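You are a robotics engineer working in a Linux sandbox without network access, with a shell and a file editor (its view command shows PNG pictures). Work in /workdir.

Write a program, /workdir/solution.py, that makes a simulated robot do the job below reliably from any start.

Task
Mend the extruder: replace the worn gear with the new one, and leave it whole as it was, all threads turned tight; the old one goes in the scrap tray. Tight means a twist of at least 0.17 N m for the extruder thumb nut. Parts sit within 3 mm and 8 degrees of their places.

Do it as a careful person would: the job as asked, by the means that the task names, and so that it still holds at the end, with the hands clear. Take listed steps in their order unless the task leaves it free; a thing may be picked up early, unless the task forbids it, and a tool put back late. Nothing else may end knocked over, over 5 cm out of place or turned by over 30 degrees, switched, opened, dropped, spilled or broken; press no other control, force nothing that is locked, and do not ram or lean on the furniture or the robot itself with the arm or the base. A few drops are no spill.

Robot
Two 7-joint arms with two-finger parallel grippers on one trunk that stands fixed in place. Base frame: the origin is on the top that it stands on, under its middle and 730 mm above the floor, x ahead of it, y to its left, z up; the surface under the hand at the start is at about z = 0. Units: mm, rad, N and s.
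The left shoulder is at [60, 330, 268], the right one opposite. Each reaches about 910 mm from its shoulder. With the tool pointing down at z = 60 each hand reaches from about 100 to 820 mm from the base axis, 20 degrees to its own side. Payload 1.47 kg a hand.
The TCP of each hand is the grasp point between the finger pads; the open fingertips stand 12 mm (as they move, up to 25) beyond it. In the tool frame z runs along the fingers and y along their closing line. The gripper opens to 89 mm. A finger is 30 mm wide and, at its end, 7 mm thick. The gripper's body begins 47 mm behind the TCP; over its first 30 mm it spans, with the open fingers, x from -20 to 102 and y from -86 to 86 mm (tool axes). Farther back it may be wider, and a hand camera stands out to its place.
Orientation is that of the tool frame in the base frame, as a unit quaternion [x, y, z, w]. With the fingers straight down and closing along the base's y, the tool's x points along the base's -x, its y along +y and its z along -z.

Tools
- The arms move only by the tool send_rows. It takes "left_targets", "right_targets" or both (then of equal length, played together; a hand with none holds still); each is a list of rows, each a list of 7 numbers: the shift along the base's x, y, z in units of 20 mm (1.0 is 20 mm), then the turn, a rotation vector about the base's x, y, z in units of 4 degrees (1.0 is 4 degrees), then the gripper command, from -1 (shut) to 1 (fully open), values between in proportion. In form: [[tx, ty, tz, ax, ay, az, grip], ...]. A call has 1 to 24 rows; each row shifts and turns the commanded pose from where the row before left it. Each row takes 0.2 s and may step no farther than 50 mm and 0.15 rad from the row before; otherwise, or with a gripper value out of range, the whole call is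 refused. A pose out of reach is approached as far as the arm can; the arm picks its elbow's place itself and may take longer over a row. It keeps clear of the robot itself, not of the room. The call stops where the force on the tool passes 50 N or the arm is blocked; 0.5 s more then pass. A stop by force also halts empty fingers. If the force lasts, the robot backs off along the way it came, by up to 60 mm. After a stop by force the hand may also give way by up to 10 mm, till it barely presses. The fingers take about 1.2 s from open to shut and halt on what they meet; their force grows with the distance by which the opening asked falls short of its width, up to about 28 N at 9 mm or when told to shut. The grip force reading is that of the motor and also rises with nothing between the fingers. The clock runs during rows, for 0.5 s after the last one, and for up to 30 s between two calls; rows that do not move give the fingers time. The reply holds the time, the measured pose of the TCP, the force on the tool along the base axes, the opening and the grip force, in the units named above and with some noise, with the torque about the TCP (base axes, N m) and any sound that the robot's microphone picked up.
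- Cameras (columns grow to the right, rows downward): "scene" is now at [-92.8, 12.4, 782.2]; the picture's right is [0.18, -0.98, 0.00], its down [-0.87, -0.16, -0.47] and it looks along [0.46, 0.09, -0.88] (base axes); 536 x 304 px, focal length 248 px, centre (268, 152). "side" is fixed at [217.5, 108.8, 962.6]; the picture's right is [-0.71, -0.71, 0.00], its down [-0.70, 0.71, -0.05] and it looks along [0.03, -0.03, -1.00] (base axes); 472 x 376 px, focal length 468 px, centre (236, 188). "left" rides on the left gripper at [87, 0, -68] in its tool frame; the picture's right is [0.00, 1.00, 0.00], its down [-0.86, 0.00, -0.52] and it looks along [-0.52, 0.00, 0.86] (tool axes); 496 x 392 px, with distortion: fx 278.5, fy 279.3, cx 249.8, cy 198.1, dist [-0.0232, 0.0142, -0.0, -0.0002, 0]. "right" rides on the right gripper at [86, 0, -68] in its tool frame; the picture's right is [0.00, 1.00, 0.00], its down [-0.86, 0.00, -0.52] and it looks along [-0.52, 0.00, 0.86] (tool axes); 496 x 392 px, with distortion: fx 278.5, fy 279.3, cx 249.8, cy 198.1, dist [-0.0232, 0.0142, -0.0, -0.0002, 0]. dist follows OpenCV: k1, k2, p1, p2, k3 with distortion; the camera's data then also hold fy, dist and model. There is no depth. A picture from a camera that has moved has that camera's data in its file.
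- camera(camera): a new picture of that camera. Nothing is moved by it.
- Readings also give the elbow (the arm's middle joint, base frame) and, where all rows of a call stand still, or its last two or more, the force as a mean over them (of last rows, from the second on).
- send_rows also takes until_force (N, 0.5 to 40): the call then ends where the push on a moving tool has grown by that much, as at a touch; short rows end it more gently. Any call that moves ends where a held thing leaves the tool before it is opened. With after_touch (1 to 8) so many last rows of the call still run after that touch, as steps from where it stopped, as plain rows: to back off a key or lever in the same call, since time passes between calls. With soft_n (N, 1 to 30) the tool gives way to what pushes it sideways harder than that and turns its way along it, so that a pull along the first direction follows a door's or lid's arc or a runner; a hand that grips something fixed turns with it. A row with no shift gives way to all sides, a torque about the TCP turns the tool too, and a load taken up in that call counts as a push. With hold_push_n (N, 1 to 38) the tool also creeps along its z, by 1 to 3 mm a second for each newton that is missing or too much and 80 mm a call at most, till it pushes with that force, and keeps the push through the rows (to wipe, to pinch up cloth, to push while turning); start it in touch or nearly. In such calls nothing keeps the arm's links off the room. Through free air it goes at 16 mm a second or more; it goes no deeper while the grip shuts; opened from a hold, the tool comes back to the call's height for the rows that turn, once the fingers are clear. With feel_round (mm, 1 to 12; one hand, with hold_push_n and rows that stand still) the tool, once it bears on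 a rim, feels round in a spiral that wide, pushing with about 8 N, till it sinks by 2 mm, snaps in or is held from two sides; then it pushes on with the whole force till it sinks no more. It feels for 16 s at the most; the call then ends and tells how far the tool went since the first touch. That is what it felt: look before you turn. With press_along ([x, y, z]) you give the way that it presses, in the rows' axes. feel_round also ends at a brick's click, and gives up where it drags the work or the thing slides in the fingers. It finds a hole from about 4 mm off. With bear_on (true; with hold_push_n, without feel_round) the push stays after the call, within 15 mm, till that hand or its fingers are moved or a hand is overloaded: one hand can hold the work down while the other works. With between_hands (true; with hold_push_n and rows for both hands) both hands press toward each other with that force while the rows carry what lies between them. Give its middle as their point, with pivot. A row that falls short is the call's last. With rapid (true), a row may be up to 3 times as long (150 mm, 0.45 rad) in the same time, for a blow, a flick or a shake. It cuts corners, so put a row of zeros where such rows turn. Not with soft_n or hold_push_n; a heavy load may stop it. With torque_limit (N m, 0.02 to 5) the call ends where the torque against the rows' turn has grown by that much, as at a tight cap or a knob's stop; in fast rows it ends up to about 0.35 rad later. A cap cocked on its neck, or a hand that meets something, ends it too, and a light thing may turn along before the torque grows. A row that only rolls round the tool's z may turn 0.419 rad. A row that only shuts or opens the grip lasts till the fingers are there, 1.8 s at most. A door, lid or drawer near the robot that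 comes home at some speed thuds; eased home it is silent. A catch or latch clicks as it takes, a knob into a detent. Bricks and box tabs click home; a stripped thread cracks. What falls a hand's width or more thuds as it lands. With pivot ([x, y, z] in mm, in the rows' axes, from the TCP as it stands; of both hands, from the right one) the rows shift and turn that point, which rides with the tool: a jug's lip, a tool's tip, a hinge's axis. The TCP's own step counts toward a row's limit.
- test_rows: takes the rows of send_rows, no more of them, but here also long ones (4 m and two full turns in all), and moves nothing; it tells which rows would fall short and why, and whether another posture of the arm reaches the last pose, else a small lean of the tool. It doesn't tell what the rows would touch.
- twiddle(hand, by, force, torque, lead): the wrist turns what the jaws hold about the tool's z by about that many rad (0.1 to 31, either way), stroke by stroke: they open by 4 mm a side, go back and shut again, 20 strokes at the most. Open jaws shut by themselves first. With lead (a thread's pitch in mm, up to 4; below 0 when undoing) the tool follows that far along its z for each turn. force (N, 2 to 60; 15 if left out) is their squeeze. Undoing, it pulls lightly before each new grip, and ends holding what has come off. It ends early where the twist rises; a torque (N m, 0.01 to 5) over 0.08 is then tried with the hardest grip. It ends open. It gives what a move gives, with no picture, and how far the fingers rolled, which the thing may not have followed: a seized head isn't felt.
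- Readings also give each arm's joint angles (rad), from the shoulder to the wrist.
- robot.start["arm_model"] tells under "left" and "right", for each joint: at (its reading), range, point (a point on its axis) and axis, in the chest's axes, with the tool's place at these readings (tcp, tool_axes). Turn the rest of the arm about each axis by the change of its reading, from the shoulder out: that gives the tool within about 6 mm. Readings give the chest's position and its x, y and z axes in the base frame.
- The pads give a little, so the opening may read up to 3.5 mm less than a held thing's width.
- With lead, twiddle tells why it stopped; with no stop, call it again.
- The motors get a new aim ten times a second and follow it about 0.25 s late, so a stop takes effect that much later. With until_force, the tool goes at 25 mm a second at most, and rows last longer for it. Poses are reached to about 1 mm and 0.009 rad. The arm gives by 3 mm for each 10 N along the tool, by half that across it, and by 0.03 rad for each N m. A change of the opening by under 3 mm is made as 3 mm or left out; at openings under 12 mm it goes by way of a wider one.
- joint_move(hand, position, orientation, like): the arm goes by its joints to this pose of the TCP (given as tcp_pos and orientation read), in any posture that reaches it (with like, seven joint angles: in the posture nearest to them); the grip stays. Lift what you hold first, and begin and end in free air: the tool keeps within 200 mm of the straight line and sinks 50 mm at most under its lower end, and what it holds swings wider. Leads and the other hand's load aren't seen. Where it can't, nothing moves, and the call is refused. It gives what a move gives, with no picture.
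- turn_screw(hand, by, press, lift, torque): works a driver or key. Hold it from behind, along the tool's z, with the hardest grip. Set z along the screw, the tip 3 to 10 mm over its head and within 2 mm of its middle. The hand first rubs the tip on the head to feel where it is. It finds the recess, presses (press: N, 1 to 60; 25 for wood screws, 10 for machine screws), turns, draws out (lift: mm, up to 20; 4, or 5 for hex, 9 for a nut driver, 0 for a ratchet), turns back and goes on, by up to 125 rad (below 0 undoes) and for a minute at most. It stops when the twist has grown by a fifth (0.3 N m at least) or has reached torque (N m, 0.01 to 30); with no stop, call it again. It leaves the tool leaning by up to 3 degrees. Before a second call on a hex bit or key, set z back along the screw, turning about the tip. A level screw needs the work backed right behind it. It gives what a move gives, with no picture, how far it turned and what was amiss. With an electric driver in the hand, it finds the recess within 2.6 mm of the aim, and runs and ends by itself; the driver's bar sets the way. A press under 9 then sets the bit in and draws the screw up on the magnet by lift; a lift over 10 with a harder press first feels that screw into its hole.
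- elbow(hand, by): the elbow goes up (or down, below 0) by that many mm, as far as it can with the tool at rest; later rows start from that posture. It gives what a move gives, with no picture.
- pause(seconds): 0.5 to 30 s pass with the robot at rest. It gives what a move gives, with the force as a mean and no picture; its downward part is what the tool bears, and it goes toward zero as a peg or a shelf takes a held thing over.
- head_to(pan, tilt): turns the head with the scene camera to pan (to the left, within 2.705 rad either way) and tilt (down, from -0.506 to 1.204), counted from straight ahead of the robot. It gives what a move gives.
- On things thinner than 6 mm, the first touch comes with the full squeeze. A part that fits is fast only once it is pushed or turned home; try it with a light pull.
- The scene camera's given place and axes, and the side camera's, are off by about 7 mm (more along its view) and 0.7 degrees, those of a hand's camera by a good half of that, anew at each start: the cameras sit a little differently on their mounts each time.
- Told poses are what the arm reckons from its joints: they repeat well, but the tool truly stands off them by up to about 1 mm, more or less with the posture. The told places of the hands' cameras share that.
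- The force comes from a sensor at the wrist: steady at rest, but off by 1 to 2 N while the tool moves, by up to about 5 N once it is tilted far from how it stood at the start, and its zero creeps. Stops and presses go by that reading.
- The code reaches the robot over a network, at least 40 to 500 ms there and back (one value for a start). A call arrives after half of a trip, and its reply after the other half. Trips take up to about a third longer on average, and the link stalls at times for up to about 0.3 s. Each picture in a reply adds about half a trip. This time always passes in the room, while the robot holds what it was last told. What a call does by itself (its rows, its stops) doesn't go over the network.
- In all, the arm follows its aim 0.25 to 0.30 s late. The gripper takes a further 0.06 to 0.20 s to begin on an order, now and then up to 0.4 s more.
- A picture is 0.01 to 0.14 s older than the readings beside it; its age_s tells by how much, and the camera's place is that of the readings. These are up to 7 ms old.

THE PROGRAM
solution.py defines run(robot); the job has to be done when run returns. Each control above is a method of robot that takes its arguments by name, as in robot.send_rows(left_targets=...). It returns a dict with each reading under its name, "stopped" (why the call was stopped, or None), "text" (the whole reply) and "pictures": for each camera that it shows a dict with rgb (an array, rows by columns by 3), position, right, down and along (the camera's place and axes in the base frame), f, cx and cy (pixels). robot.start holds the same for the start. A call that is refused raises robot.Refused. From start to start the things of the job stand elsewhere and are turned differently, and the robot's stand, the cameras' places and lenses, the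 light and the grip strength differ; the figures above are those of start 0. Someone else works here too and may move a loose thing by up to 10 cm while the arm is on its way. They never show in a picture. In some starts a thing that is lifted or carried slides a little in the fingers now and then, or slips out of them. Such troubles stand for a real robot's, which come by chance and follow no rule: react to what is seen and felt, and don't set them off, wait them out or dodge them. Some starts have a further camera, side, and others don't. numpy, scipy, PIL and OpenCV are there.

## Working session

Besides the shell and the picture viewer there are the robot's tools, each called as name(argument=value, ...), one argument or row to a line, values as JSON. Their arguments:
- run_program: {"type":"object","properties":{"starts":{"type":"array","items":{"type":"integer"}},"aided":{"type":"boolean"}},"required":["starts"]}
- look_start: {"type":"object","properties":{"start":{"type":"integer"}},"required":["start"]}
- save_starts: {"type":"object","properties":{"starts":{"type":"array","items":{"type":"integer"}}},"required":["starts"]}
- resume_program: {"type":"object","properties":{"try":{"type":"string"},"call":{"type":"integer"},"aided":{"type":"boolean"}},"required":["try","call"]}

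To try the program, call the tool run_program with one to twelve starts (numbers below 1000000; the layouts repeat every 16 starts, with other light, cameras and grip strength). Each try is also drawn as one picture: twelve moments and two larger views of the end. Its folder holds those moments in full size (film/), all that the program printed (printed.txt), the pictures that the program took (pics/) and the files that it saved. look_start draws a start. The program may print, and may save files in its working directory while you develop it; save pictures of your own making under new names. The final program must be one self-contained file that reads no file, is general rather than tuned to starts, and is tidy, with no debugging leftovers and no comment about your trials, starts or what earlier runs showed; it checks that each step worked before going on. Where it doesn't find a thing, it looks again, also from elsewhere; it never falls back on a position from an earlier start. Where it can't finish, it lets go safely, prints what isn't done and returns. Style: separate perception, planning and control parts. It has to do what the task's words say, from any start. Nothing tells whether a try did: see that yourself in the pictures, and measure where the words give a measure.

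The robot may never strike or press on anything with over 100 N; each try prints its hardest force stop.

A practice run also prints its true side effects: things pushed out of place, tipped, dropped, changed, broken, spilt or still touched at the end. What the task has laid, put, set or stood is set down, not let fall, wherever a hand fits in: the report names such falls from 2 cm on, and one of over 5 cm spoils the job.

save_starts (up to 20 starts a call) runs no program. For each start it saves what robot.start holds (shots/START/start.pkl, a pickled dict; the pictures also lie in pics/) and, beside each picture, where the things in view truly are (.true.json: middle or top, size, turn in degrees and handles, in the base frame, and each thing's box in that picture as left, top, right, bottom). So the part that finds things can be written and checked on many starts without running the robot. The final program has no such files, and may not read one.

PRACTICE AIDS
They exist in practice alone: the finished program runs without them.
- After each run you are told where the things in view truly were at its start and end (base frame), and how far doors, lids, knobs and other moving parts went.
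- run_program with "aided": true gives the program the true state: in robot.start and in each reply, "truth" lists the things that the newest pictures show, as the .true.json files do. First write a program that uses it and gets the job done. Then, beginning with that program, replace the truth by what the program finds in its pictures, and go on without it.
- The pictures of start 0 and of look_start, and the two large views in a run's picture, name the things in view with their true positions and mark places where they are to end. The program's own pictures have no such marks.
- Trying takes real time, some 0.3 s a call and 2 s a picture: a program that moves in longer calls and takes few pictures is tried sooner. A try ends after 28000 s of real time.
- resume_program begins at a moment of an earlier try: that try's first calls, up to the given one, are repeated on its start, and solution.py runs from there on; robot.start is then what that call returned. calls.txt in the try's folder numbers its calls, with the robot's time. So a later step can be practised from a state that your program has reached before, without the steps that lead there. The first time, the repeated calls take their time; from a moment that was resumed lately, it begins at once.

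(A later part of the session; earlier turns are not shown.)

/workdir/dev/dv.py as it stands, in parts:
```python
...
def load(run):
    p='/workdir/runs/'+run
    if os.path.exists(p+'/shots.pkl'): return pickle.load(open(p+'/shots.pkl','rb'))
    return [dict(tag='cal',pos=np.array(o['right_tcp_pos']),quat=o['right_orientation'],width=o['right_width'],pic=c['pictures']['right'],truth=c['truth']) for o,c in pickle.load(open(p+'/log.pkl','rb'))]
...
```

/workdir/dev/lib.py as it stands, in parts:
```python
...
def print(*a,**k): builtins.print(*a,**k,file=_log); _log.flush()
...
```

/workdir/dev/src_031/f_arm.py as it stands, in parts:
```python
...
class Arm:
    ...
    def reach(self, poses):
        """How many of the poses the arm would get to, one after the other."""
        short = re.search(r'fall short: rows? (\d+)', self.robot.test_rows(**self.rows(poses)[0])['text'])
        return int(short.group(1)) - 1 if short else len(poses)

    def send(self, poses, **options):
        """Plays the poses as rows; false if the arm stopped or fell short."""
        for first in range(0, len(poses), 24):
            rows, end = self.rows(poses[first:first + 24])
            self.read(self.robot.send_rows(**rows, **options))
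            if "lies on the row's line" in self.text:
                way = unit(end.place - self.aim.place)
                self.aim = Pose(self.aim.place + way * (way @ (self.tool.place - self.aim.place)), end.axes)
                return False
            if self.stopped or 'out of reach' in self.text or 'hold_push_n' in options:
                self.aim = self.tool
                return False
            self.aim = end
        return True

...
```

run_program(
  starts=[160,161,162,163,165,166,167,171,172,173,174,175],
  aided=false,
)

```text
start 160: the program ran to its end; ended at 889 s after 495 calls; force stops 0; side effects: none; picture: runs/031_start160/film.png
truly, at the start (base frame, mm): extruder motor middle [279.0, 127.0, 50.0], turned -90.0 degrees; new gear middle [335.0, -52.0, 19.0], turned 71.0 degrees; extruder cover middle [279.0, 127.0, 84.0], turned -90.0 degrees; extruder thumb nut middle [279.0, 163.0, 94.0], turned -90.0 degrees; extruder thumb nut middle [279.0, 91.0, 94.0], turned -90.0 degrees; shaft spinner middle [279.0, 127.0, 98.0], turned -90.0 degrees; scrap top [402.0, -144.0, 13.0], turned -68.0 degrees; extruder leaflet middle [579.0, 127.0, 133.0], turned -90.0 degrees; scrap tray middle [402.0, -144.0, 20.0], turned -68.0 degrees; spares kit board middle [318.0, -123.0, 9.0], turned -90.0 degrees; fixings kit board middle [298.0, 378.0, 10.0], turned -90.0 degrees; teal t-shirt middle [317.0, -378.0, 42.0], its own corners (two of the hem, then the upper outer ends) [[222.0, -388.0, 2.0], [338.0, -365.0, 1.0], [222.0, -452.0, 10.0], [240.0, -314.0, 3.0]], the middle of its top edge [401.0, -430.0, 10.0], 11% lying open
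truly, at the end (base frame, mm): extruder motor middle [279.0, 127.0, 50.0], turned -90.0 degrees; new gear middle [279.0, 127.0, 68.0], turned -105.0 degrees; extruder cover middle [279.0, 127.0, 84.0], turned -90.0 degrees; extruder thumb nut middle [279.0, 163.0, 94.0], turned 70.0 degrees; extruder thumb nut middle [278.0, 91.0, 94.0], turned -111.0 degrees; shaft spinner middle [279.0, 127.0, 98.0], turned -90.0 degrees; worn gear middle [401.0, -144.0, 23.0], turned -150.0 degrees; scrap top [402.0, -144.0, 13.0], turned -68.0 degrees; scrap tray middle [402.0, -144.0, 20.0], turned -68.0 degrees; spares kit board middle [318.0, -123.0, 9.0], turned -90.0 degrees; orange cloth middle [299.0, 609.0, 13.0], its own corners [[205.0, 715.0, 1.0], [213.0, 515.0, 1.0], [399.0, 520.0, 1.0], [372.0, 700.0, 8.0]], 40% lying open; teal t-shirt middle [317.0, -378.0, 42.0], its own corners (two of the hem, then the upper outer ends) [[222.0, -388.0, 2.0], [338.0, -365.0, 1.0], [222.0, -452.0, 10.0], [240.0, -314.0, 3.0]], the middle of its top edge [401.0, -430.0, 10.0], 11% lying open; extruder leaflet middle [579.0, 127.0, 133.0], turned -90.0 degrees; fixings kit board middle [298.0, 378.0, 10.0], turned -90.0 degrees
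Done: find the extruder, the tray and the new gear.
Done: have the new gear standing ready.
Done: take off the spinner.
Done: take off the thumb nut 1.
Done: take off the thumb nut 2.
Done: take off the cover.
Done: put the worn gear in the scrap tray.
Setback: the new gear was not where it had been.
Done: fit the new gear.
Done: fit the cover.
The thumb nut 1 is tight at 0.27 N m.
Done: fit the thumb nut 1.
The thumb nut 2 is tight at 0.25 N m.
Done: fit the thumb nut 2.
Done: fit the spinner.
Done: see that the worn gear is still in the tray.
The extruder is mended.

start 161: the program ran to its end; ended at 728 s after 496 calls; force stops 0; side effects: none; picture: runs/031_start161/film.png
truly, at the start (base frame, mm): extruder motor middle [279.0, 127.0, 50.0], turned -90.0 degrees; new gear middle [401.0, -57.0, 19.0], turned 178.0 degrees; extruder cover middle [279.0, 127.0, 84.0], turned -90.0 degrees; extruder thumb nut middle [279.0, 163.0, 94.0], turned -90.0 degrees; extruder thumb nut middle [279.0, 91.0, 94.0], turned -90.0 degrees; shaft spinner middle [279.0, 127.0, 98.0], turned -90.0 degrees; scrap top [310.0, -119.0, 13.0], turned -26.0 degrees; fixings kit board middle [298.0, 378.0, 10.0], turned -90.0 degrees; scrap tray middle [310.0, -119.0, 20.0], turned -26.0 degrees; spares kit board middle [318.0, -123.0, 9.0], turned -90.0 degrees; extruder leaflet middle [579.0, 127.0, 133.0], turned -90.0 degrees; orange cloth middle [299.0, 609.0, 13.0], its own corners [[205.0, 715.0, 1.0], [213.0, 515.0, 1.0], [399.0, 520.0, 1.0], [372.0, 700.0, 8.0]], 40% lying open; red parts tray middle [827.0, 502.0, 143.0], turned -135.0 degrees; hex key middle [820.0, 622.0, 133.0], turned -135.0 degrees
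truly, at the end (base frame, mm): extruder motor middle [278.0, 128.0, 50.0], turned -90.0 degrees; new gear middle [278.0, 128.0, 68.0], turned -158.0 degrees; extruder cover middle [278.0, 128.0, 84.0], turned -90.0 degrees; extruder thumb nut middle [278.0, 164.0, 94.0], turned 27.0 degrees; extruder thumb nut middle [278.0, 92.0, 94.0], turned -51.0 degrees; shaft spinner middle [278.0, 128.0, 98.0], turned -90.0 degrees; worn gear middle [309.0, -121.0, 23.0], turned -120.0 degrees; scrap top [310.0, -119.0, 13.0], turned -26.0 degrees; scrap tray middle [310.0, -119.0, 20.0], turned -26.0 degrees; spares kit board middle [318.0, -123.0, 9.0], turned -90.0 degrees; orange cloth middle [299.0, 609.0, 13.0], its own corners [[205.0, 715.0, 1.0], [213.0, 515.0, 1.0], [399.0, 520.0, 1.0], [372.0, 700.0, 8.0]], 40% lying open; teal t-shirt middle [317.0, -378.0, 42.0], its own corners (two of the hem, then the upper outer ends) [[222.0, -388.0, 2.0], [338.0, -365.0, 1.0], [222.0, -452.0, 10.0], [240.0, -314.0, 3.0]], the middle of its top edge [401.0, -430.0, 10.0], 11% lying open; fixings kit board middle [298.0, 378.0, 10.0], turned -90.0 degrees; extruder leaflet middle [579.0, 127.0, 133.0], turned -90.0 degrees
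Done: find the extruder, the tray and the new gear.
Done: have the new gear standing ready.
Done: take off the spinner.
Done: take off the thumb nut 1.
Done: take off the thumb nut 2.
Done: take off the cover.
Done: put the worn gear in the scrap tray.
Done: fit the new gear.
Done: fit the cover.
The thumb nut 1 is tight at 0.28 N m.
Done: fit the thumb nut 1.
The thumb nut 2 is tight at 0.24 N m.
Done: fit the thumb nut 2.
Done: fit the spinner.
Done: see that the worn gear is still in the tray.
The extruder is mended.

start 162: the program ran to its end; ended at 858 s after 551 calls; force stops 0; side effects: none; picture: runs/031_start162/film.png
truly, at the start (base frame, mm): extruder motor middle [279.0, 127.0, 50.0], turned -90.0 degrees; new gear middle [342.0, 3.0, 8.0], turned -2.0 degrees; extruder cover middle [279.0, 127.0, 84.0], turned -90.0 degrees; extruder thumb nut middle [279.0, 163.0, 94.0], turned -90.0 degrees; extruder thumb nut middle [279.0, 91.0, 94.0], turned -90.0 degrees; shaft spinner middle [279.0, 127.0, 98.0], turned -90.0 degrees; scrap top [307.0, -117.0, 13.0], turned -165.0 degrees; scrap tray middle [307.0, -117.0, 20.0], turned -165.0 degrees; extruder leaflet middle [579.0, 127.0, 133.0], turned -90.0 degrees; fixings kit board middle [298.0, 378.0, 10.0], turned -90.0 degrees; spares kit board middle [318.0, -123.0, 9.0], turned -90.0 degrees
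truly, at the end (base frame, mm): extruder motor middle [279.0, 127.0, 50.0], turned -90.0 degrees; new gear middle [279.0, 128.0, 68.0], turned 67.0 degrees; extruder cover middle [279.0, 128.0, 84.0], turned -90.0 degrees; extruder thumb nut middle [279.0, 163.0, 94.0], turned 35.0 degrees; extruder thumb nut middle [279.0, 91.0, 94.0], turned 23.0 degrees; shaft spinner middle [279.0, 127.0, 98.0], turned -91.0 degrees; worn gear middle [309.0, -120.0, 23.0], turned -90.0 degrees; scrap top [307.0, -117.0, 13.0], turned -165.0 degrees; scrap tray middle [307.0, -117.0, 20.0], turned -165.0 degrees; spares kit board middle [318.0, -123.0, 9.0], turned -90.0 degrees; orange cloth middle [299.0, 609.0, 13.0], its own corners [[205.0, 715.0, 1.0], [213.0, 515.0, 1.0], [399.0, 520.0, 1.0], [372.0, 700.0, 8.0]], 40% lying open; teal t-shirt middle [317.0, -378.0, 42.0], its own corners (two of the hem, then the upper outer ends) [[222.0, -388.0, 2.0], [338.0, -365.0, 1.0], [222.0, -452.0, 10.0], [240.0, -314.0, 3.0]], the middle of its top edge [401.0, -430.0, 10.0], 11% lying open; fixings kit board middle [298.0, 378.0, 10.0], turned -90.0 degrees; extruder leaflet middle [579.0, 127.0, 133.0], turned -90.0 degrees
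Done: find the extruder, the tray and the new gear.
Setback: the new gear was not where it had been.
Done: have the new gear standing ready.
Done: take off the spinner.
Done: take off the thumb nut 1.
Done: take off the thumb nut 2.
Done: take off the cover.
Done: put the worn gear in the scrap tray.
Done: fit the new gear.
Done: fit the cover.
The thumb nut 1 is tight at 0.24 N m.
Done: fit the thumb nut 1.
The thumb nut 2 is tight at 0.24 N m.
Done: fit the thumb nut 2.
Done: fit the spinner.
Done: see that the worn gear is still in the tray.
The extruder is mended.

start 163: the program ran to its end; ended at 731 s after 486 calls; force stops 0; side effects: none; picture: runs/031_start163/film.png
truly, at the start (base frame, mm): extruder motor middle [279.0, 142.0, 50.0], turned -85.0 degrees; new gear middle [393.0, -148.0, 19.0], turned -163.0 degrees; extruder cover middle [279.0, 142.0, 84.0], turned -85.0 degrees; extruder thumb nut middle [276.0, 178.0, 94.0], turned -85.0 degrees; extruder thumb nut middle [282.0, 106.0, 94.0], turned -85.0 degrees; shaft spinner middle [279.0, 142.0, 98.0], turned -85.0 degrees; scrap top [302.0, -105.0, 13.0], turned 7.0 degrees; fixings kit board middle [300.0, 377.0, 10.0], turned -59.0 degrees; orange cloth middle [299.0, 609.0, 13.0], its own corners [[205.0, 715.0, 1.0], [213.0, 515.0, 1.0], [399.0, 520.0, 1.0], [372.0, 700.0, 8.0]], 40% lying open; extruder leaflet middle [578.0, 170.0, 133.0], turned -85.0 degrees; scrap tray middle [302.0, -105.0, 20.0], turned 7.0 degrees; spares kit board middle [326.0, -119.0, 9.0], turned -94.0 degrees; red parts tray middle [827.0, 502.0, 143.0], turned -135.0 degrees
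truly, at the end (base frame, mm): extruder motor middle [278.0, 141.0, 50.0], turned -84.0 degrees; extruder cover middle [278.0, 141.0, 84.0], turned -84.0 degrees; extruder thumb nut middle [275.0, 177.0, 94.0], turned -29.0 degrees; extruder thumb nut middle [282.0, 105.0, 94.0], turned 30.0 degrees; shaft spinner middle [278.0, 141.0, 98.0], turned -84.0 degrees; worn gear middle [303.0, -109.0, 23.0], turned -90.0 degrees; scrap top [302.0, -105.0, 13.0], turned 7.0 degrees; scrap tray middle [302.0, -105.0, 20.0], turned 7.0 degrees; spares kit board middle [326.0, -119.0, 9.0], turned -94.0 degrees; orange cloth middle [299.0, 609.0, 13.0], its own corners [[205.0, 715.0, 1.0], [213.0, 515.0, 1.0], [399.0, 520.0, 1.0], [372.0, 700.0, 8.0]], 40% lying open; teal t-shirt middle [317.0, -378.0, 42.0], its own corners (two of the hem, then the upper outer ends) [[222.0, -388.0, 2.0], [338.0, -365.0, 1.0], [222.0, -452.0, 10.0], [240.0, -314.0, 3.0]], the middle of its top edge [401.0, -430.0, 10.0], 11% lying open; fixings kit board middle [300.0, 377.0, 10.0], turned -59.0 degrees; extruder leaflet middle [578.0, 170.0, 133.0], turned -85.0 degrees
Done: find the extruder, the tray and the new gear.
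Done: have the new gear standing ready.
Done: take off the spinner.
Done: take off the thumb nut 1.
Done: take off the thumb nut 2.
Done: take off the cover.
Done: put the worn gear in the scrap tray.
Done: fit the new gear.
Done: fit the cover.
The thumb nut 1 is tight at 0.27 N m.
Done: fit the thumb nut 1.
The thumb nut 2 is tight at 0.25 N m.
Done: fit the thumb nut 2.
Done: fit the spinner.
Done: see that the worn gear is still in the tray.
The extruder is mended.

start 165: the program ran to its end; ended at 724 s after 563 calls; force stops 0; side effects: none; picture: runs/031_start165/film.png
truly, at the start (base frame, mm): extruder motor middle [279.0, 127.0, 50.0], turned -90.0 degrees; new gear middle [228.0, 11.0, 8.0], turned -166.0 degrees; extruder cover middle [279.0, 127.0, 84.0], turned -90.0 degrees; extruder thumb nut middle [279.0, 163.0, 94.0], turned -90.0 degrees; extruder thumb nut middle [279.0, 91.0, 94.0], turned -90.0 degrees; shaft spinner middle [279.0, 127.0, 98.0], turned -90.0 degrees; scrap top [396.0, -113.0, 13.0], turned -39.0 degrees; scrap tray middle [396.0, -113.0, 20.0], turned -39.0 degrees; spares kit board middle [318.0, -123.0, 9.0], turned -90.0 degrees; extruder leaflet middle [579.0, 127.0, 133.0], turned -90.0 degrees; fixings kit board middle [288.0, 362.0, 10.0], turned -62.0 degrees; teal t-shirt middle [317.0, -378.0, 42.0], its own corners (two of the hem, then the upper outer ends) [[222.0, -388.0, 2.0], [338.0, -365.0, 1.0], [222.0, -452.0, 10.0], [240.0, -314.0, 3.0]], the middle of its top edge [401.0, -430.0, 10.0], 11% lying open
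truly, at the end (base frame, mm): extruder motor middle [278.0, 126.0, 50.0], turned -91.0 degrees; new gear middle [278.0, 126.0, 68.0], turned -168.0 degrees; extruder cover middle [278.0, 126.0, 84.0], turned -91.0 degrees; extruder thumb nut middle [279.0, 162.0, 94.0], turned 23.0 degrees; extruder thumb nut middle [278.0, 90.0, 94.0], turned 39.0 degrees; shaft spinner middle [278.0, 126.0, 98.0], turned -107.0 degrees; worn gear middle [395.0, -115.0, 23.0], turned -128.0 degrees; scrap top [396.0, -113.0, 13.0], turned -38.0 degrees; scrap tray middle [396.0, -113.0, 20.0], turned -38.0 degrees; spares kit board middle [318.0, -123.0, 9.0], turned -90.0 degrees; orange cloth middle [299.0, 609.0, 13.0], its own corners [[205.0, 715.0, 1.0], [213.0, 515.0, 1.0], [399.0, 520.0, 1.0], [372.0, 700.0, 8.0]], 40% lying open; extruder leaflet middle [579.0, 127.0, 133.0], turned -90.0 degrees; teal t-shirt middle [317.0, -378.0, 42.0], its own corners (two of the hem, then the upper outer ends) [[222.0, -388.0, 2.0], [338.0, -365.0, 1.0], [222.0, -452.0, 10.0], [240.0, -314.0, 3.0]], the middle of its top edge [401.0, -430.0, 10.0], 11% lying open; fixings kit board middle [288.0, 362.0, 10.0], turned -62.0 degrees
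Done: find the extruder, the tray and the new gear.
Done: have the new gear standing ready.
Done: take off the spinner.
Done: take off the thumb nut 1.
Done: take off the thumb nut 2.
Done: take off the cover.
Done: put the worn gear in the scrap tray.
Done: fit the new gear.
Setback: the cover was not where it had been.
Done: fit the cover.
Setback: the thumb nut 1 slid in the fingers.
The thumb nut 1 is tight at 0.25 N m.
Done: fit the thumb nut 1.
The thumb nut 2 is tight at 0.25 N m.
Done: fit the thumb nut 2.
Done: fit the spinner.
Done: see that the worn gear is still in the tray.
The extruder is mended.

start 166: the program ran to its end; ended at 693 s after 517 calls; force stops 0; side effects: none; picture: runs/031_start166/film.png
truly, at the start (base frame, mm): extruder motor middle [151.0, 51.0, 50.0], turned -73.0 degrees; new gear middle [244.0, -21.0, 19.0], turned 26.0 degrees; extruder cover middle [151.0, 51.0, 84.0], turned -73.0 degrees; extruder thumb nut middle [140.0, 85.0, 94.0], turned -73.0 degrees; extruder thumb nut middle [161.0, 16.0, 94.0], turned -73.0 degrees; shaft spinner middle [151.0, 51.0, 98.0], turned -73.0 degrees; scrap top [313.0, -82.0, 13.0], turned -48.0 degrees; scrap tray middle [313.0, -82.0, 20.0], turned -48.0 degrees; spares kit board middle [318.0, -123.0, 9.0], turned -90.0 degrees; fixings kit board middle [315.0, 355.0, 10.0], turned -91.0 degrees; extruder leaflet middle [607.0, 123.0, 133.0], turned -108.0 degrees; teal t-shirt middle [317.0, -378.0, 42.0], its own corners (two of the hem, then the upper outer ends) [[222.0, -388.0, 2.0], [338.0, -365.0, 1.0], [222.0, -452.0, 10.0], [240.0, -314.0, 3.0]], the middle of its top edge [401.0, -430.0, 10.0], 11% lying open
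truly, at the end (base frame, mm): extruder motor middle [149.0, 49.0, 50.0], turned -73.0 degrees; new gear middle [149.0, 49.0, 68.0], turned 39.0 degrees; extruder cover middle [149.0, 49.0, 84.0], turned -74.0 degrees; extruder thumb nut middle [139.0, 83.0, 94.0], turned 57.0 degrees; extruder thumb nut middle [159.0, 14.0, 94.0], turned 17.0 degrees; shaft spinner middle [149.0, 49.0, 98.0], turned -75.0 degrees; worn gear middle [311.0, -83.0, 23.0], turned -119.0 degrees; scrap top [313.0, -82.0, 13.0], turned -48.0 degrees; scrap tray middle [313.0, -82.0, 20.0], turned -48.0 degrees; spares kit board middle [318.0, -123.0, 9.0], turned -90.0 degrees; orange cloth middle [299.0, 609.0, 13.0], its own corners [[205.0, 715.0, 1.0], [213.0, 515.0, 1.0], [399.0, 520.0, 1.0], [372.0, 700.0, 8.0]], 40% lying open; teal t-shirt middle [317.0, -378.0, 42.0], its own corners (two of the hem, then the upper outer ends) [[222.0, -388.0, 2.0], [338.0, -365.0, 1.0], [222.0, -452.0, 10.0], [240.0, -314.0, 3.0]], the middle of its top edge [401.0, -430.0, 10.0], 11% lying open; extruder leaflet middle [607.0, 123.0, 133.0], turned -108.0 degrees; fixings kit board middle [315.0, 355.0, 10.0], turned -91.0 degrees
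Done: find the extruder, the tray and the new gear.
Done: have the new gear standing ready.
Done: take off the spinner.
Done: take off the thumb nut 1.
Done: take off the thumb nut 2.
Done: take off the cover.
Done: put the worn gear in the scrap tray.
Done: fit the new gear.
Setback: the right hand was stopped on its way (stopped in row 5 (right hand): the held thing left the tool; the commanded pose is now the measured one).
Done: fit the cover.
The thumb nut 1 is tight at 0.25 N m.
Done: fit the thumb nut 1.
The thumb nut 2 is tight at 0.24 N m.
Done: fit the thumb nut 2.
Done: fit the spinner.
Done: see that the worn gear is still in the tray.
The extruder is mended.

start 167: the program ran to its end; ended at 757 s after 513 calls; force stops 0; side effects: none; picture: runs/031_start167/film.png
truly, at the start (base frame, mm): extruder motor middle [279.0, 127.0, 50.0], turned -90.0 degrees; new gear middle [253.0, 4.0, 8.0], turned -175.0 degrees; extruder cover middle [279.0, 127.0, 84.0], turned -90.0 degrees; extruder thumb nut middle [279.0, 163.0, 94.0], turned -90.0 degrees; extruder thumb nut middle [279.0, 91.0, 94.0], turned -90.0 degrees; shaft spinner middle [279.0, 127.0, 98.0], turned -90.0 degrees; scrap top [384.0, -104.0, 13.0], turned 116.0 degrees; extruder leaflet middle [579.0, 127.0, 133.0], turned -90.0 degrees; fixings kit board middle [298.0, 378.0, 10.0], turned -90.0 degrees; scrap tray middle [384.0, -104.0, 20.0], turned 116.0 degrees; spares kit board middle [318.0, -123.0, 9.0], turned -90.0 degrees; orange cloth middle [299.0, 609.0, 13.0], its own corners [[205.0, 715.0, 1.0], [213.0, 515.0, 1.0], [399.0, 520.0, 1.0], [372.0, 700.0, 8.0]], 40% lying open
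truly, at the end (base frame, mm): extruder motor middle [279.0, 127.0, 50.0], turned -90.0 degrees; new gear middle [279.0, 127.0, 68.0], turned -143.0 degrees; extruder cover middle [279.0, 127.0, 84.0], turned -90.0 degrees; extruder thumb nut middle [279.0, 163.0, 94.0], turned -5.0 degrees; extruder thumb nut middle [279.0, 91.0, 94.0], turned -140.0 degrees; shaft spinner middle [279.0, 127.0, 98.0], turned -90.0 degrees; worn gear middle [372.0, -110.0, 23.0], turned -151.0 degrees; scrap top [384.0, -104.0, 13.0], turned 116.0 degrees; scrap tray middle [384.0, -104.0, 20.0], turned 116.0 degrees; spares kit board middle [318.0, -123.0, 9.0], turned -90.0 degrees; orange cloth middle [299.0, 609.0, 13.0], its own corners [[205.0, 715.0, 1.0], [213.0, 515.0, 1.0], [399.0, 520.0, 1.0], [372.0, 700.0, 8.0]], 40% lying open; extruder leaflet middle [579.0, 127.0, 133.0], turned -90.0 degrees; teal t-shirt middle [317.0, -378.0, 42.0], its own corners (two of the hem, then the upper outer ends) [[222.0, -388.0, 2.0], [338.0, -365.0, 1.0], [222.0, -452.0, 10.0], [240.0, -314.0, 3.0]], the middle of its top edge [401.0, -430.0, 10.0], 11% lying open; fixings kit board middle [298.0, 378.0, 10.0], turned -90.0 degrees
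Done: find the extruder, the tray and the new gear.
Done: have the new gear standing ready.
Done: take off the spinner.
Done: take off the thumb nut 1.
Done: take off the thumb nut 2.
Done: take off the cover.
Done: put the worn gear in the scrap tray.
Done: fit the new gear.
Done: fit the cover.
The thumb nut 1 is tight at 0.25 N m.
Done: fit the thumb nut 1.
The thumb nut 2 is tight at 0.24 N m.
Done: fit the thumb nut 2.
Done: fit the spinner.
Done: see that the worn gear is still in the tray.
The extruder is mended.

start 171: the program ran to its end; ended at 726 s after 559 calls; force stops 0; side effects: none; picture: runs/031_start171/film.png
truly, at the start (base frame, mm): extruder motor middle [172.0, 90.0, 50.0], turned -38.0 degrees; new gear middle [431.0, -110.0, 10.0], turned -52.0 degrees; extruder cover middle [172.0, 90.0, 84.0], turned -38.0 degrees; extruder thumb nut middle [143.0, 112.0, 94.0], turned -38.0 degrees; extruder thumb nut middle [200.0, 68.0, 94.0], turned -38.0 degrees; shaft spinner middle [172.0, 90.0, 98.0], turned -38.0 degrees; scrap top [265.0, -74.0, 13.0], turned 159.0 degrees; fixings kit board middle [312.0, 333.0, 10.0], turned -98.0 degrees; extruder leaflet middle [607.0, 110.0, 133.0], turned -93.0 degrees; orange cloth middle [299.0, 609.0, 13.0], its own corners [[205.0, 715.0, 1.0], [213.0, 515.0, 1.0], [399.0, 520.0, 1.0], [372.0, 700.0, 8.0]], 40% lying open; spares kit board middle [318.0, -123.0, 9.0], turned -90.0 degrees; scrap tray middle [265.0, -74.0, 20.0], turned 159.0 degrees
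truly, at the end (base frame, mm): extruder motor middle [172.0, 89.0, 50.0], turned -38.0 degrees; new gear middle [172.0, 89.0, 68.0], turned -14.0 degrees; extruder cover middle [172.0, 90.0, 84.0], turned -38.0 degrees; extruder thumb nut middle [144.0, 112.0, 94.0], turned 61.0 degrees; extruder thumb nut middle [200.0, 67.0, 94.0], turned 91.0 degrees; shaft spinner middle [172.0, 89.0, 98.0], turned -45.0 degrees; worn gear middle [279.0, -79.0, 23.0], turned -30.0 degrees; scrap top [265.0, -74.0, 13.0], turned 159.0 degrees; scrap tray middle [265.0, -74.0, 20.0], turned 159.0 degrees; spares kit board middle [318.0, -123.0, 9.0], turned -90.0 degrees; orange cloth middle [299.0, 609.0, 13.0], its own corners [[205.0, 715.0, 1.0], [213.0, 515.0, 1.0], [399.0, 520.0, 1.0], [372.0, 700.0, 8.0]], 40% lying open; teal t-shirt middle [317.0, -378.0, 42.0], its own corners (two of the hem, then the upper outer ends) [[222.0, -388.0, 2.0], [338.0, -365.0, 1.0], [222.0, -452.0, 10.0], [240.0, -314.0, 3.0]], the middle of its top edge [401.0, -430.0, 10.0], 11% lying open; fixings kit board middle [312.0, 333.0, 10.0], turned -98.0 degrees; extruder leaflet middle [607.0, 110.0, 133.0], turned -93.0 degrees
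Done: find the extruder, the tray and the new gear.
Done: have the new gear standing ready.
Done: take off the spinner.
Done: take off the thumb nut 1.
Done: take off the thumb nut 2.
Done: take off the cover.
Done: put the worn gear in the scrap tray.
Done: fit the new gear.
Done: fit the cover.
The thumb nut 1 is tight at 0.25 N m.
Done: fit the thumb nut 1.
The thumb nut 2 is tight at 0.29 N m.
Done: fit the thumb nut 2.
Done: fit the spinner.
Done: see that the worn gear is still in the tray.
The extruder is mended.

start 172: the program ran to its end; ended at 2802 s after 1926 calls; force stops 0; side effects: none; picture: runs/031_start172/film.png
truly, at the start (base frame, mm): extruder motor middle [279.0, 127.0, 50.0], turned -90.0 degrees; new gear middle [203.0, 1.0, 10.0], turned 116.0 degrees; extruder cover middle [279.0, 127.0, 84.0], turned -90.0 degrees; extruder thumb nut middle [279.0, 163.0, 94.0], turned -90.0 degrees; extruder thumb nut middle [279.0, 91.0, 94.0], turned -90.0 degrees; shaft spinner middle [279.0, 127.0, 98.0], turned -90.0 degrees; scrap top [421.0, -125.0, 11.0], turned 101.0 degrees; extruder leaflet middle [579.0, 127.0, 133.0], turned -90.0 degrees; scrap tray middle [422.0, -125.0, 17.0], turned 101.0 degrees; spares kit board middle [318.0, -123.0, 9.0], turned -90.0 degrees; fixings kit board middle [298.0, 378.0, 10.0], turned -90.0 degrees; teal t-shirt middle [317.0, -378.0, 42.0], its own corners (two of the hem, then the upper outer ends) [[222.0, -388.0, 2.0], [338.0, -365.0, 1.0], [222.0, -452.0, 10.0], [240.0, -314.0, 3.0]], the middle of its top edge [401.0, -430.0, 10.0], 11% lying open
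truly, at the end (base frame, mm): extruder motor middle [278.0, 127.0, 50.0], turned -90.0 degrees; new gear middle [278.0, 128.0, 68.0], turned 86.0 degrees; extruder cover middle [203.0, 140.0, 17.0], turned -77.0 degrees; extruder thumb nut middle [432.0, 19.0, 7.0], turned 18.0 degrees; extruder thumb nut middle [400.0, 139.0, 7.0], turned 168.0 degrees; shaft spinner middle [401.0, 69.0, 8.0], turned -90.0 degrees; worn gear middle [431.0, -143.0, 19.0], turned -97.0 degrees; scrap top [424.0, -126.0, 10.0], turned 97.0 degrees; teal t-shirt middle [317.0, -378.0, 42.0], its own corners (two of the hem, then the upper outer ends) [[222.0, -388.0, 2.0], [338.0, -365.0, 1.0], [222.0, -452.0, 10.0], [240.0, -314.0, 3.0]], the middle of its top edge [401.0, -430.0, 10.0], 11% lying open; orange cloth middle [299.0, 609.0, 13.0], its own corners [[205.0, 715.0, 1.0], [213.0, 515.0, 1.0], [399.0, 520.0, 1.0], [372.0, 700.0, 8.0]], 40% lying open; scrap tray middle [425.0, -126.0, 17.0], turned 97.0 degrees; spares kit board middle [318.0, -123.0, 9.0], turned -90.0 degrees; fixings kit board middle [298.0, 378.0, 10.0], turned -90.0 degrees
Done: find the extruder, the tray and the new gear.
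Done: have the new gear standing ready.
Done: take off the spinner.
Done: take off the thumb nut 1.
Done: take off the thumb nut 2.
Done: take off the cover.
Done: put the worn gear in the scrap tray.
Done: fit the new gear.
Setback: the cover was not where it had been.
Setback: the right hand was stopped on its way (stopped in row 5 (right hand): the held thing left the tool; the commanded pose is now the measured one).
Setback: the cover is not between the fingers.
Setback: the cover is nowhere to be seen.
Setback: the cover is nowhere to be seen.
Setback: the cover is nowhere to be seen.
Setback: the cover is nowhere to be seen.
Setback: the cover is nowhere to be seen.
Setback: the cover is nowhere to be seen.
Setback: the right hand was stopped on its way (out of reach).
Setback: the cover is nowhere to be seen.
Setback: the cover is nowhere to be seen.
Setback: the cover is nowhere to be seen.
Setback: the cover is nowhere to be seen.
Not done: fit the cover; fit the thumb nut 1; fit the thumb nut 2; fit the spinner; see that the worn gear is still in the tray.

start 173: the program ran to its end; ended at 711 s after 506 calls; force stops 0; side effects: none; picture: runs/031_start173/film.png
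truly, at the start (base frame, mm): extruder motor middle [279.0, 127.0, 50.0], turned -90.0 degrees; new gear middle [337.0, 4.0, 10.0], turned -24.0 degrees; extruder cover middle [279.0, 127.0, 84.0], turned -90.0 degrees; extruder thumb nut middle [279.0, 163.0, 94.0], turned -90.0 degrees; extruder thumb nut middle [279.0, 91.0, 94.0], turned -90.0 degrees; shaft spinner middle [279.0, 127.0, 98.0], turned -90.0 degrees; scrap top [397.0, -146.0, 13.0], turned 101.0 degrees; scrap tray middle [397.0, -146.0, 20.0], turned 101.0 degrees; spares kit board middle [318.0, -123.0, 9.0], turned -90.0 degrees; fixings kit board middle [298.0, 378.0, 10.0], turned -90.0 degrees; extruder leaflet middle [579.0, 127.0, 133.0], turned -90.0 degrees; teal t-shirt middle [317.0, -378.0, 42.0], its own corners (two of the hem, then the upper outer ends) [[222.0, -388.0, 2.0], [338.0, -365.0, 1.0], [222.0, -452.0, 10.0], [240.0, -314.0, 3.0]], the middle of its top edge [401.0, -430.0, 10.0], 11% lying open; orange cloth middle [299.0, 609.0, 13.0], its own corners [[205.0, 715.0, 1.0], [213.0, 515.0, 1.0], [399.0, 520.0, 1.0], [372.0, 700.0, 8.0]], 40% lying open
truly, at the end (base frame, mm): extruder motor middle [278.0, 126.0, 50.0], turned -91.0 degrees; new gear middle [278.0, 126.0, 68.0], turned 21.0 degrees; extruder cover middle [278.0, 127.0, 84.0], turned -90.0 degrees; extruder thumb nut middle [279.0, 162.0, 94.0], turned 158.0 degrees; extruder thumb nut middle [278.0, 90.0, 94.0], turned -126.0 degrees; shaft spinner middle [278.0, 126.0, 98.0], turned -90.0 degrees; worn gear middle [394.0, -147.0, 23.0], turned -150.0 degrees; scrap top [397.0, -146.0, 13.0], turned 101.0 degrees; scrap tray middle [397.0, -146.0, 20.0], turned 101.0 degrees; spares kit board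 middle [318.0, -123.0, 9.0], turned -90.0 degrees; orange cloth middle [299.0, 609.0, 13.0], its own corners [[205.0, 715.0, 1.0], [213.0, 515.0, 1.0], [399.0, 520.0, 1.0], [372.0, 700.0, 8.0]], 40% lying open; teal t-shirt middle [317.0, -378.0, 42.0], its own corners (two of the hem, then the upper outer ends) [[222.0, -388.0, 2.0], [338.0, -365.0, 1.0], [222.0, -452.0, 10.0], [240.0, -314.0, 3.0]], the middle of its top edge [401.0, -430.0, 10.0], 11% lying open; extruder leaflet middle [579.0, 127.0, 133.0], turned -90.0 degrees; fixings kit board middle [298.0, 378.0, 10.0], turned -90.0 degrees
Done: find the extruder, the tray and the new gear.
Done: have the new gear standing ready.
Done: take off the spinner.
Done: take off the thumb nut 1.
Done: take off the thumb nut 2.
Done: take off the cover.
Done: put the worn gear in the scrap tray.
Done: fit the new gear.
Done: fit the cover.
The thumb nut 1 is tight at 0.26 N m.
Done: fit the thumb nut 1.
The thumb nut 2 is tight at 0.26 N m.
Done: fit the thumb nut 2.
Done: fit the spinner.
Done: see that the worn gear is still in the tray.
The extruder is mended.

start 174: the program ran to its end; ended at 983 s after 670 calls; force stops 0; side effects: none; picture: runs/031_start174/film.png
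truly, at the start (base frame, mm): extruder motor middle [188.0, 143.0, 50.0], turned -139.0 degrees; new gear middle [200.0, -38.0, 10.0], turned -44.0 degrees; extruder cover middle [188.0, 143.0, 84.0], turned -139.0 degrees; extruder thumb nut middle [215.0, 167.0, 94.0], turned -139.0 degrees; extruder thumb nut middle [161.0, 120.0, 94.0], turned -139.0 degrees; shaft spinner middle [188.0, 143.0, 98.0], turned -139.0 degrees; scrap top [342.0, -109.0, 13.0], turned 57.0 degrees; extruder leaflet middle [598.0, 145.0, 133.0], turned -74.0 degrees; scrap tray middle [342.0, -109.0, 20.0], turned 57.0 degrees; spares kit board middle [318.0, -123.0, 9.0], turned -90.0 degrees; fixings kit board middle [298.0, 378.0, 10.0], turned -90.0 degrees; orange cloth middle [299.0, 609.0, 13.0], its own corners [[205.0, 715.0, 1.0], [213.0, 515.0, 1.0], [399.0, 520.0, 1.0], [372.0, 700.0, 8.0]], 40% lying open; red parts tray middle [827.0, 502.0, 143.0], turned -135.0 degrees
truly, at the end (base frame, mm): extruder motor middle [188.0, 144.0, 50.0], turned -139.0 degrees; new gear middle [188.0, 144.0, 68.0], turned -2.0 degrees; extruder cover middle [188.0, 144.0, 84.0], turned -139.0 degrees; extruder thumb nut middle [215.0, 167.0, 94.0], turned -24.0 degrees; extruder thumb nut middle [161.0, 120.0, 94.0], turned -9.0 degrees; shaft spinner middle [188.0, 144.0, 98.0], turned -138.0 degrees; worn gear middle [339.0, -107.0, 23.0], turned 150.0 degrees; scrap top [342.0, -109.0, 13.0], turned 57.0 degrees; scrap tray middle [342.0, -109.0, 20.0], turned 57.0 degrees; spares kit board middle [318.0, -123.0, 9.0], turned -90.0 degrees; orange cloth middle [299.0, 609.0, 13.0], its own corners [[205.0, 715.0, 1.0], [213.0, 515.0, 1.0], [399.0, 520.0, 1.0], [372.0, 700.0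, 8.0]], 40% lying open; teal t-shirt middle [317.0, -378.0, 42.0], its own corners (two of the hem, then the upper outer ends) [[222.0, -388.0, 2.0], [338.0, -365.0, 1.0], [222.0, -452.0, 10.0], [240.0, -314.0, 3.0]], the middle of its top edge [401.0, -430.0, 10.0], 11% lying open; fixings kit board middle [298.0, 378.0, 10.0], turned -90.0 degrees; extruder leaflet middle [598.0, 145.0, 133.0], turned -74.0 degrees
Done: find the extruder, the tray and the new gear.
Done: have the new gear standing ready.
Done: take off the spinner.
Done: take off the thumb nut 1.
Done: take off the thumb nut 2.
Done: take off the cover.
Done: put the worn gear in the scrap tray.
Done: fit the new gear.
Done: fit the cover.
The thumb nut 1 is tight at 0.26 N m.
Done: fit the thumb nut 1.
The thumb nut 2 is tight at 0.25 N m.
Done: fit the thumb nut 2.
Done: fit the spinner.
Done: see that the worn gear is still in the tray.
The extruder is mended.

start 175: the program ran to its end; ended at 727 s after 559 calls; force stops 0; side effects: none; picture: runs/031_start175/film.png
truly, at the start (base frame, mm): extruder motor middle [157.0, 77.0, 50.0], turned -47.0 degrees; new gear middle [401.0, -71.0, 19.0], turned 75.0 degrees; extruder cover middle [157.0, 77.0, 84.0], turned -47.0 degrees; extruder thumb nut middle [133.0, 103.0, 94.0], turned -47.0 degrees; extruder thumb nut middle [182.0, 50.0, 94.0], turned -47.0 degrees; shaft spinner middle [157.0, 77.0, 98.0], turned -47.0 degrees; scrap top [337.0, -142.0, 13.0], turned 38.0 degrees; scrap tray middle [337.0, -142.0, 20.0], turned 38.0 degrees; spares kit board middle [318.0, -123.0, 9.0], turned -90.0 degrees; fixings kit board middle [286.0, 262.0, 10.0], turned -92.0 degrees; extruder leaflet middle [625.0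, 88.0, 133.0], turned -90.0 degrees; teal t-shirt middle [317.0, -378.0, 42.0], its own corners (two of the hem, then the upper outer ends) [[222.0, -388.0, 2.0], [338.0, -365.0, 1.0], [222.0, -452.0, 10.0], [240.0, -314.0, 3.0]], the middle of its top edge [401.0, -430.0, 10.0], 11% lying open
truly, at the end (base frame, mm): extruder motor middle [157.0, 76.0, 50.0], turned -47.0 degrees; new gear middle [157.0, 76.0, 68.0], turned 99.0 degrees; extruder cover middle [158.0, 76.0, 84.0], turned -47.0 degrees; extruder thumb nut middle [133.0, 103.0, 94.0], turned 52.0 degrees; extruder thumb nut middle [181.0, 50.0, 94.0], turned 80.0 degrees; shaft spinner middle [157.0, 76.0, 98.0], turned -54.0 degrees; worn gear middle [340.0, -145.0, 23.0], turned -69.0 degrees; scrap top [337.0, -142.0, 13.0], turned 38.0 degrees; scrap tray middle [337.0, -142.0, 20.0], turned 38.0 degrees; spares kit board middle [318.0, -123.0, 9.0], turned -90.0 degrees; orange cloth middle [299.0, 609.0, 13.0], its own corners [[205.0, 715.0, 1.0], [213.0, 515.0, 1.0], [399.0, 520.0, 1.0], [372.0, 700.0, 8.0]], 40% lying open; teal t-shirt middle [317.0, -378.0, 42.0], its own corners (two of the hem, then the upper outer ends) [[222.0, -388.0, 2.0], [338.0, -365.0, 1.0], [222.0, -452.0, 10.0], [240.0, -314.0, 3.0]], the middle of its top edge [401.0, -430.0, 10.0], 11% lying open; extruder leaflet middle [625.0, 88.0, 133.0], turned -90.0 degrees
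Done: find the extruder, the tray and the new gear.
Done: have the new gear standing ready.
Done: take off the spinner.
Done: take off the thumb nut 1.
Done: take off the thumb nut 2.
Done: take off the cover.
Done: put the worn gear in the scrap tray.
Done: fit the new gear.
Done: fit the cover.
The thumb nut 1 is tight at 0.27 N m.
Done: fit the thumb nut 1.
The thumb nut 2 is tight at 0.25 N m.
Done: fit the thumb nut 2.
Done: fit the spinner.
Done: see that the worn gear is still in the tray.
The extruder is mended.
```

```bash
cd /workdir; ls runs/031_start172/pics | grep png | sed -n '50,85p' | tr '\n' ' '; python3 - <<'E'
import glob,cv2,numpy as np,json
fs=sorted(glob.glob('/workdir/runs/031_start172/pics/*_right.png'),key=lambda f:int(f.split('/')[-1].split('_')[0]))
print(len(fs))
for f in fs[48:80]:
    p=json.load(open(f[:-3]+'json')); print(f.split('/')[-1][:4],np.round(p['position']).astype(int).tolist(),end='; ')
E
```

```text
1082_right.png 1085_right.png 1088_right.png 1091_right.png 1095_right.png 1096_scene.png 1099_right.png 109_right.png 1102_right.png 1108_right.png 1114_right.png 1122_right.png 1124_right.png 1126_right.png 1129_right.png 1132_right.png 1135_right.png 1138_right.png 1143_right.png 1149_right.png 1152_right.png 1157_right.png 115_right.png 1161_right.png 1164_right.png 1167_right.png 1170_right.png 1173_right.png 1176_right.png 1177_scene.png 1180_right.png 1185_right.png 1188_right.png 1191_right.png 1194_right.png 1197_right.png 406
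333_ [276, 214, 211]; 342_ [275, 216, 217]; 346_ [408, 295, 218]; 348_ [408, 295, 120]; 353_ [278, 208, 328]; 356_ [320, 270, 218]; 359_ [493, 270, 218]; 364_ [407, 325, 218]; 366_ [406, 325, 119]; 371_ [406, 326, 94]; 377_ [276, 214, 218]; 382_ [276, 41, 218]; 384_ [277, 40, 195]; 392_ [277, 41, 218]; 395_ [352, 84, 218]; 398_ [201, 170, 218]; 402_ [163, 192, 328]; 405_ [389, 62, 328]; 409_ [396, -234, 388]; 412_ [241, 33, 388]; 415_ [204, 143, 388]; 418_ [416, 86, 388]; 421_ [256, -94, 388]; 424_ [340, 246, 218]; 428_ [190, 333, 218]; 431_ [193, 393, 218]; 434_ [312, 274, 218]; 437_ [101, 174, 388]; 440_ [290, 368, 218]; 443_ [376, 219, 218]; 446_ [408, 337, 218]; 449_ [258, 250, 218]; 
```

```bash
cd /workdir; python3 - <<'E'
import cv2,numpy as np
ims=[]
for n in (353,356,359,364,366,377,382,384,392,395,398,402):
    im=cv2.rotate(cv2.imread(f'runs/031_start172/pics/{n:03d}_right.png'),cv2.ROTATE_180)
    im=cv2.resize(im,(330,260),interpolation=cv2.INTER_AREA); cv2.putText(im,str(n),(4,252),0,0.6,(0,0,255),2); ims.append(im)
cv2.imwrite('m.png',np.vstack([np.hstack(ims[i:i+4]) for i in range(0,12,4)]))
E
sed -n '325,375p' runs/031_start172/calls.txt | tr '\n' ';' | sed 's/send_rows/S/g; s/test_rows/t/g; s/ s / /g'
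```

```text
325 570.4 S;326 571.0 camera;327 574.5 S;328 575.1 t;329 577.2 S;330 578.6 S;331 581.0 S;332 581.5 camera;333 583.5 S;334 584.0 t;335 586.8 S;336 587.3 camera;337 589.0 S;338 589.5 camera;339 591.3 S;340 593.3 S;341 594.7 S;342 600.7 S;343 602.7 S;344 604.6 S;345 606.9 S;346 607.4 camera;347 608.3 t;348 610.1 S;349 610.6 camera;350 611.5 t;351 614.6 S;352 615.2 camera;353 616.1 t;354 617.9 S;355 618.4 camera;356 619.8 t;357 622.8 S;358 623.3 camera;359 624.4 camera;360 625.8 t;361 628.6 S;362 629.0 camera;363 630.4 t;364 634.0 S;365 634.5 camera;366 635.9 t;367 639.0 S;368 639.5 camera;369 640.9 t;370 644.8 S;371 645.2 camera;372 646.6 t;373 649.0 S;374 649.5 camera;375 651.0 t;
```

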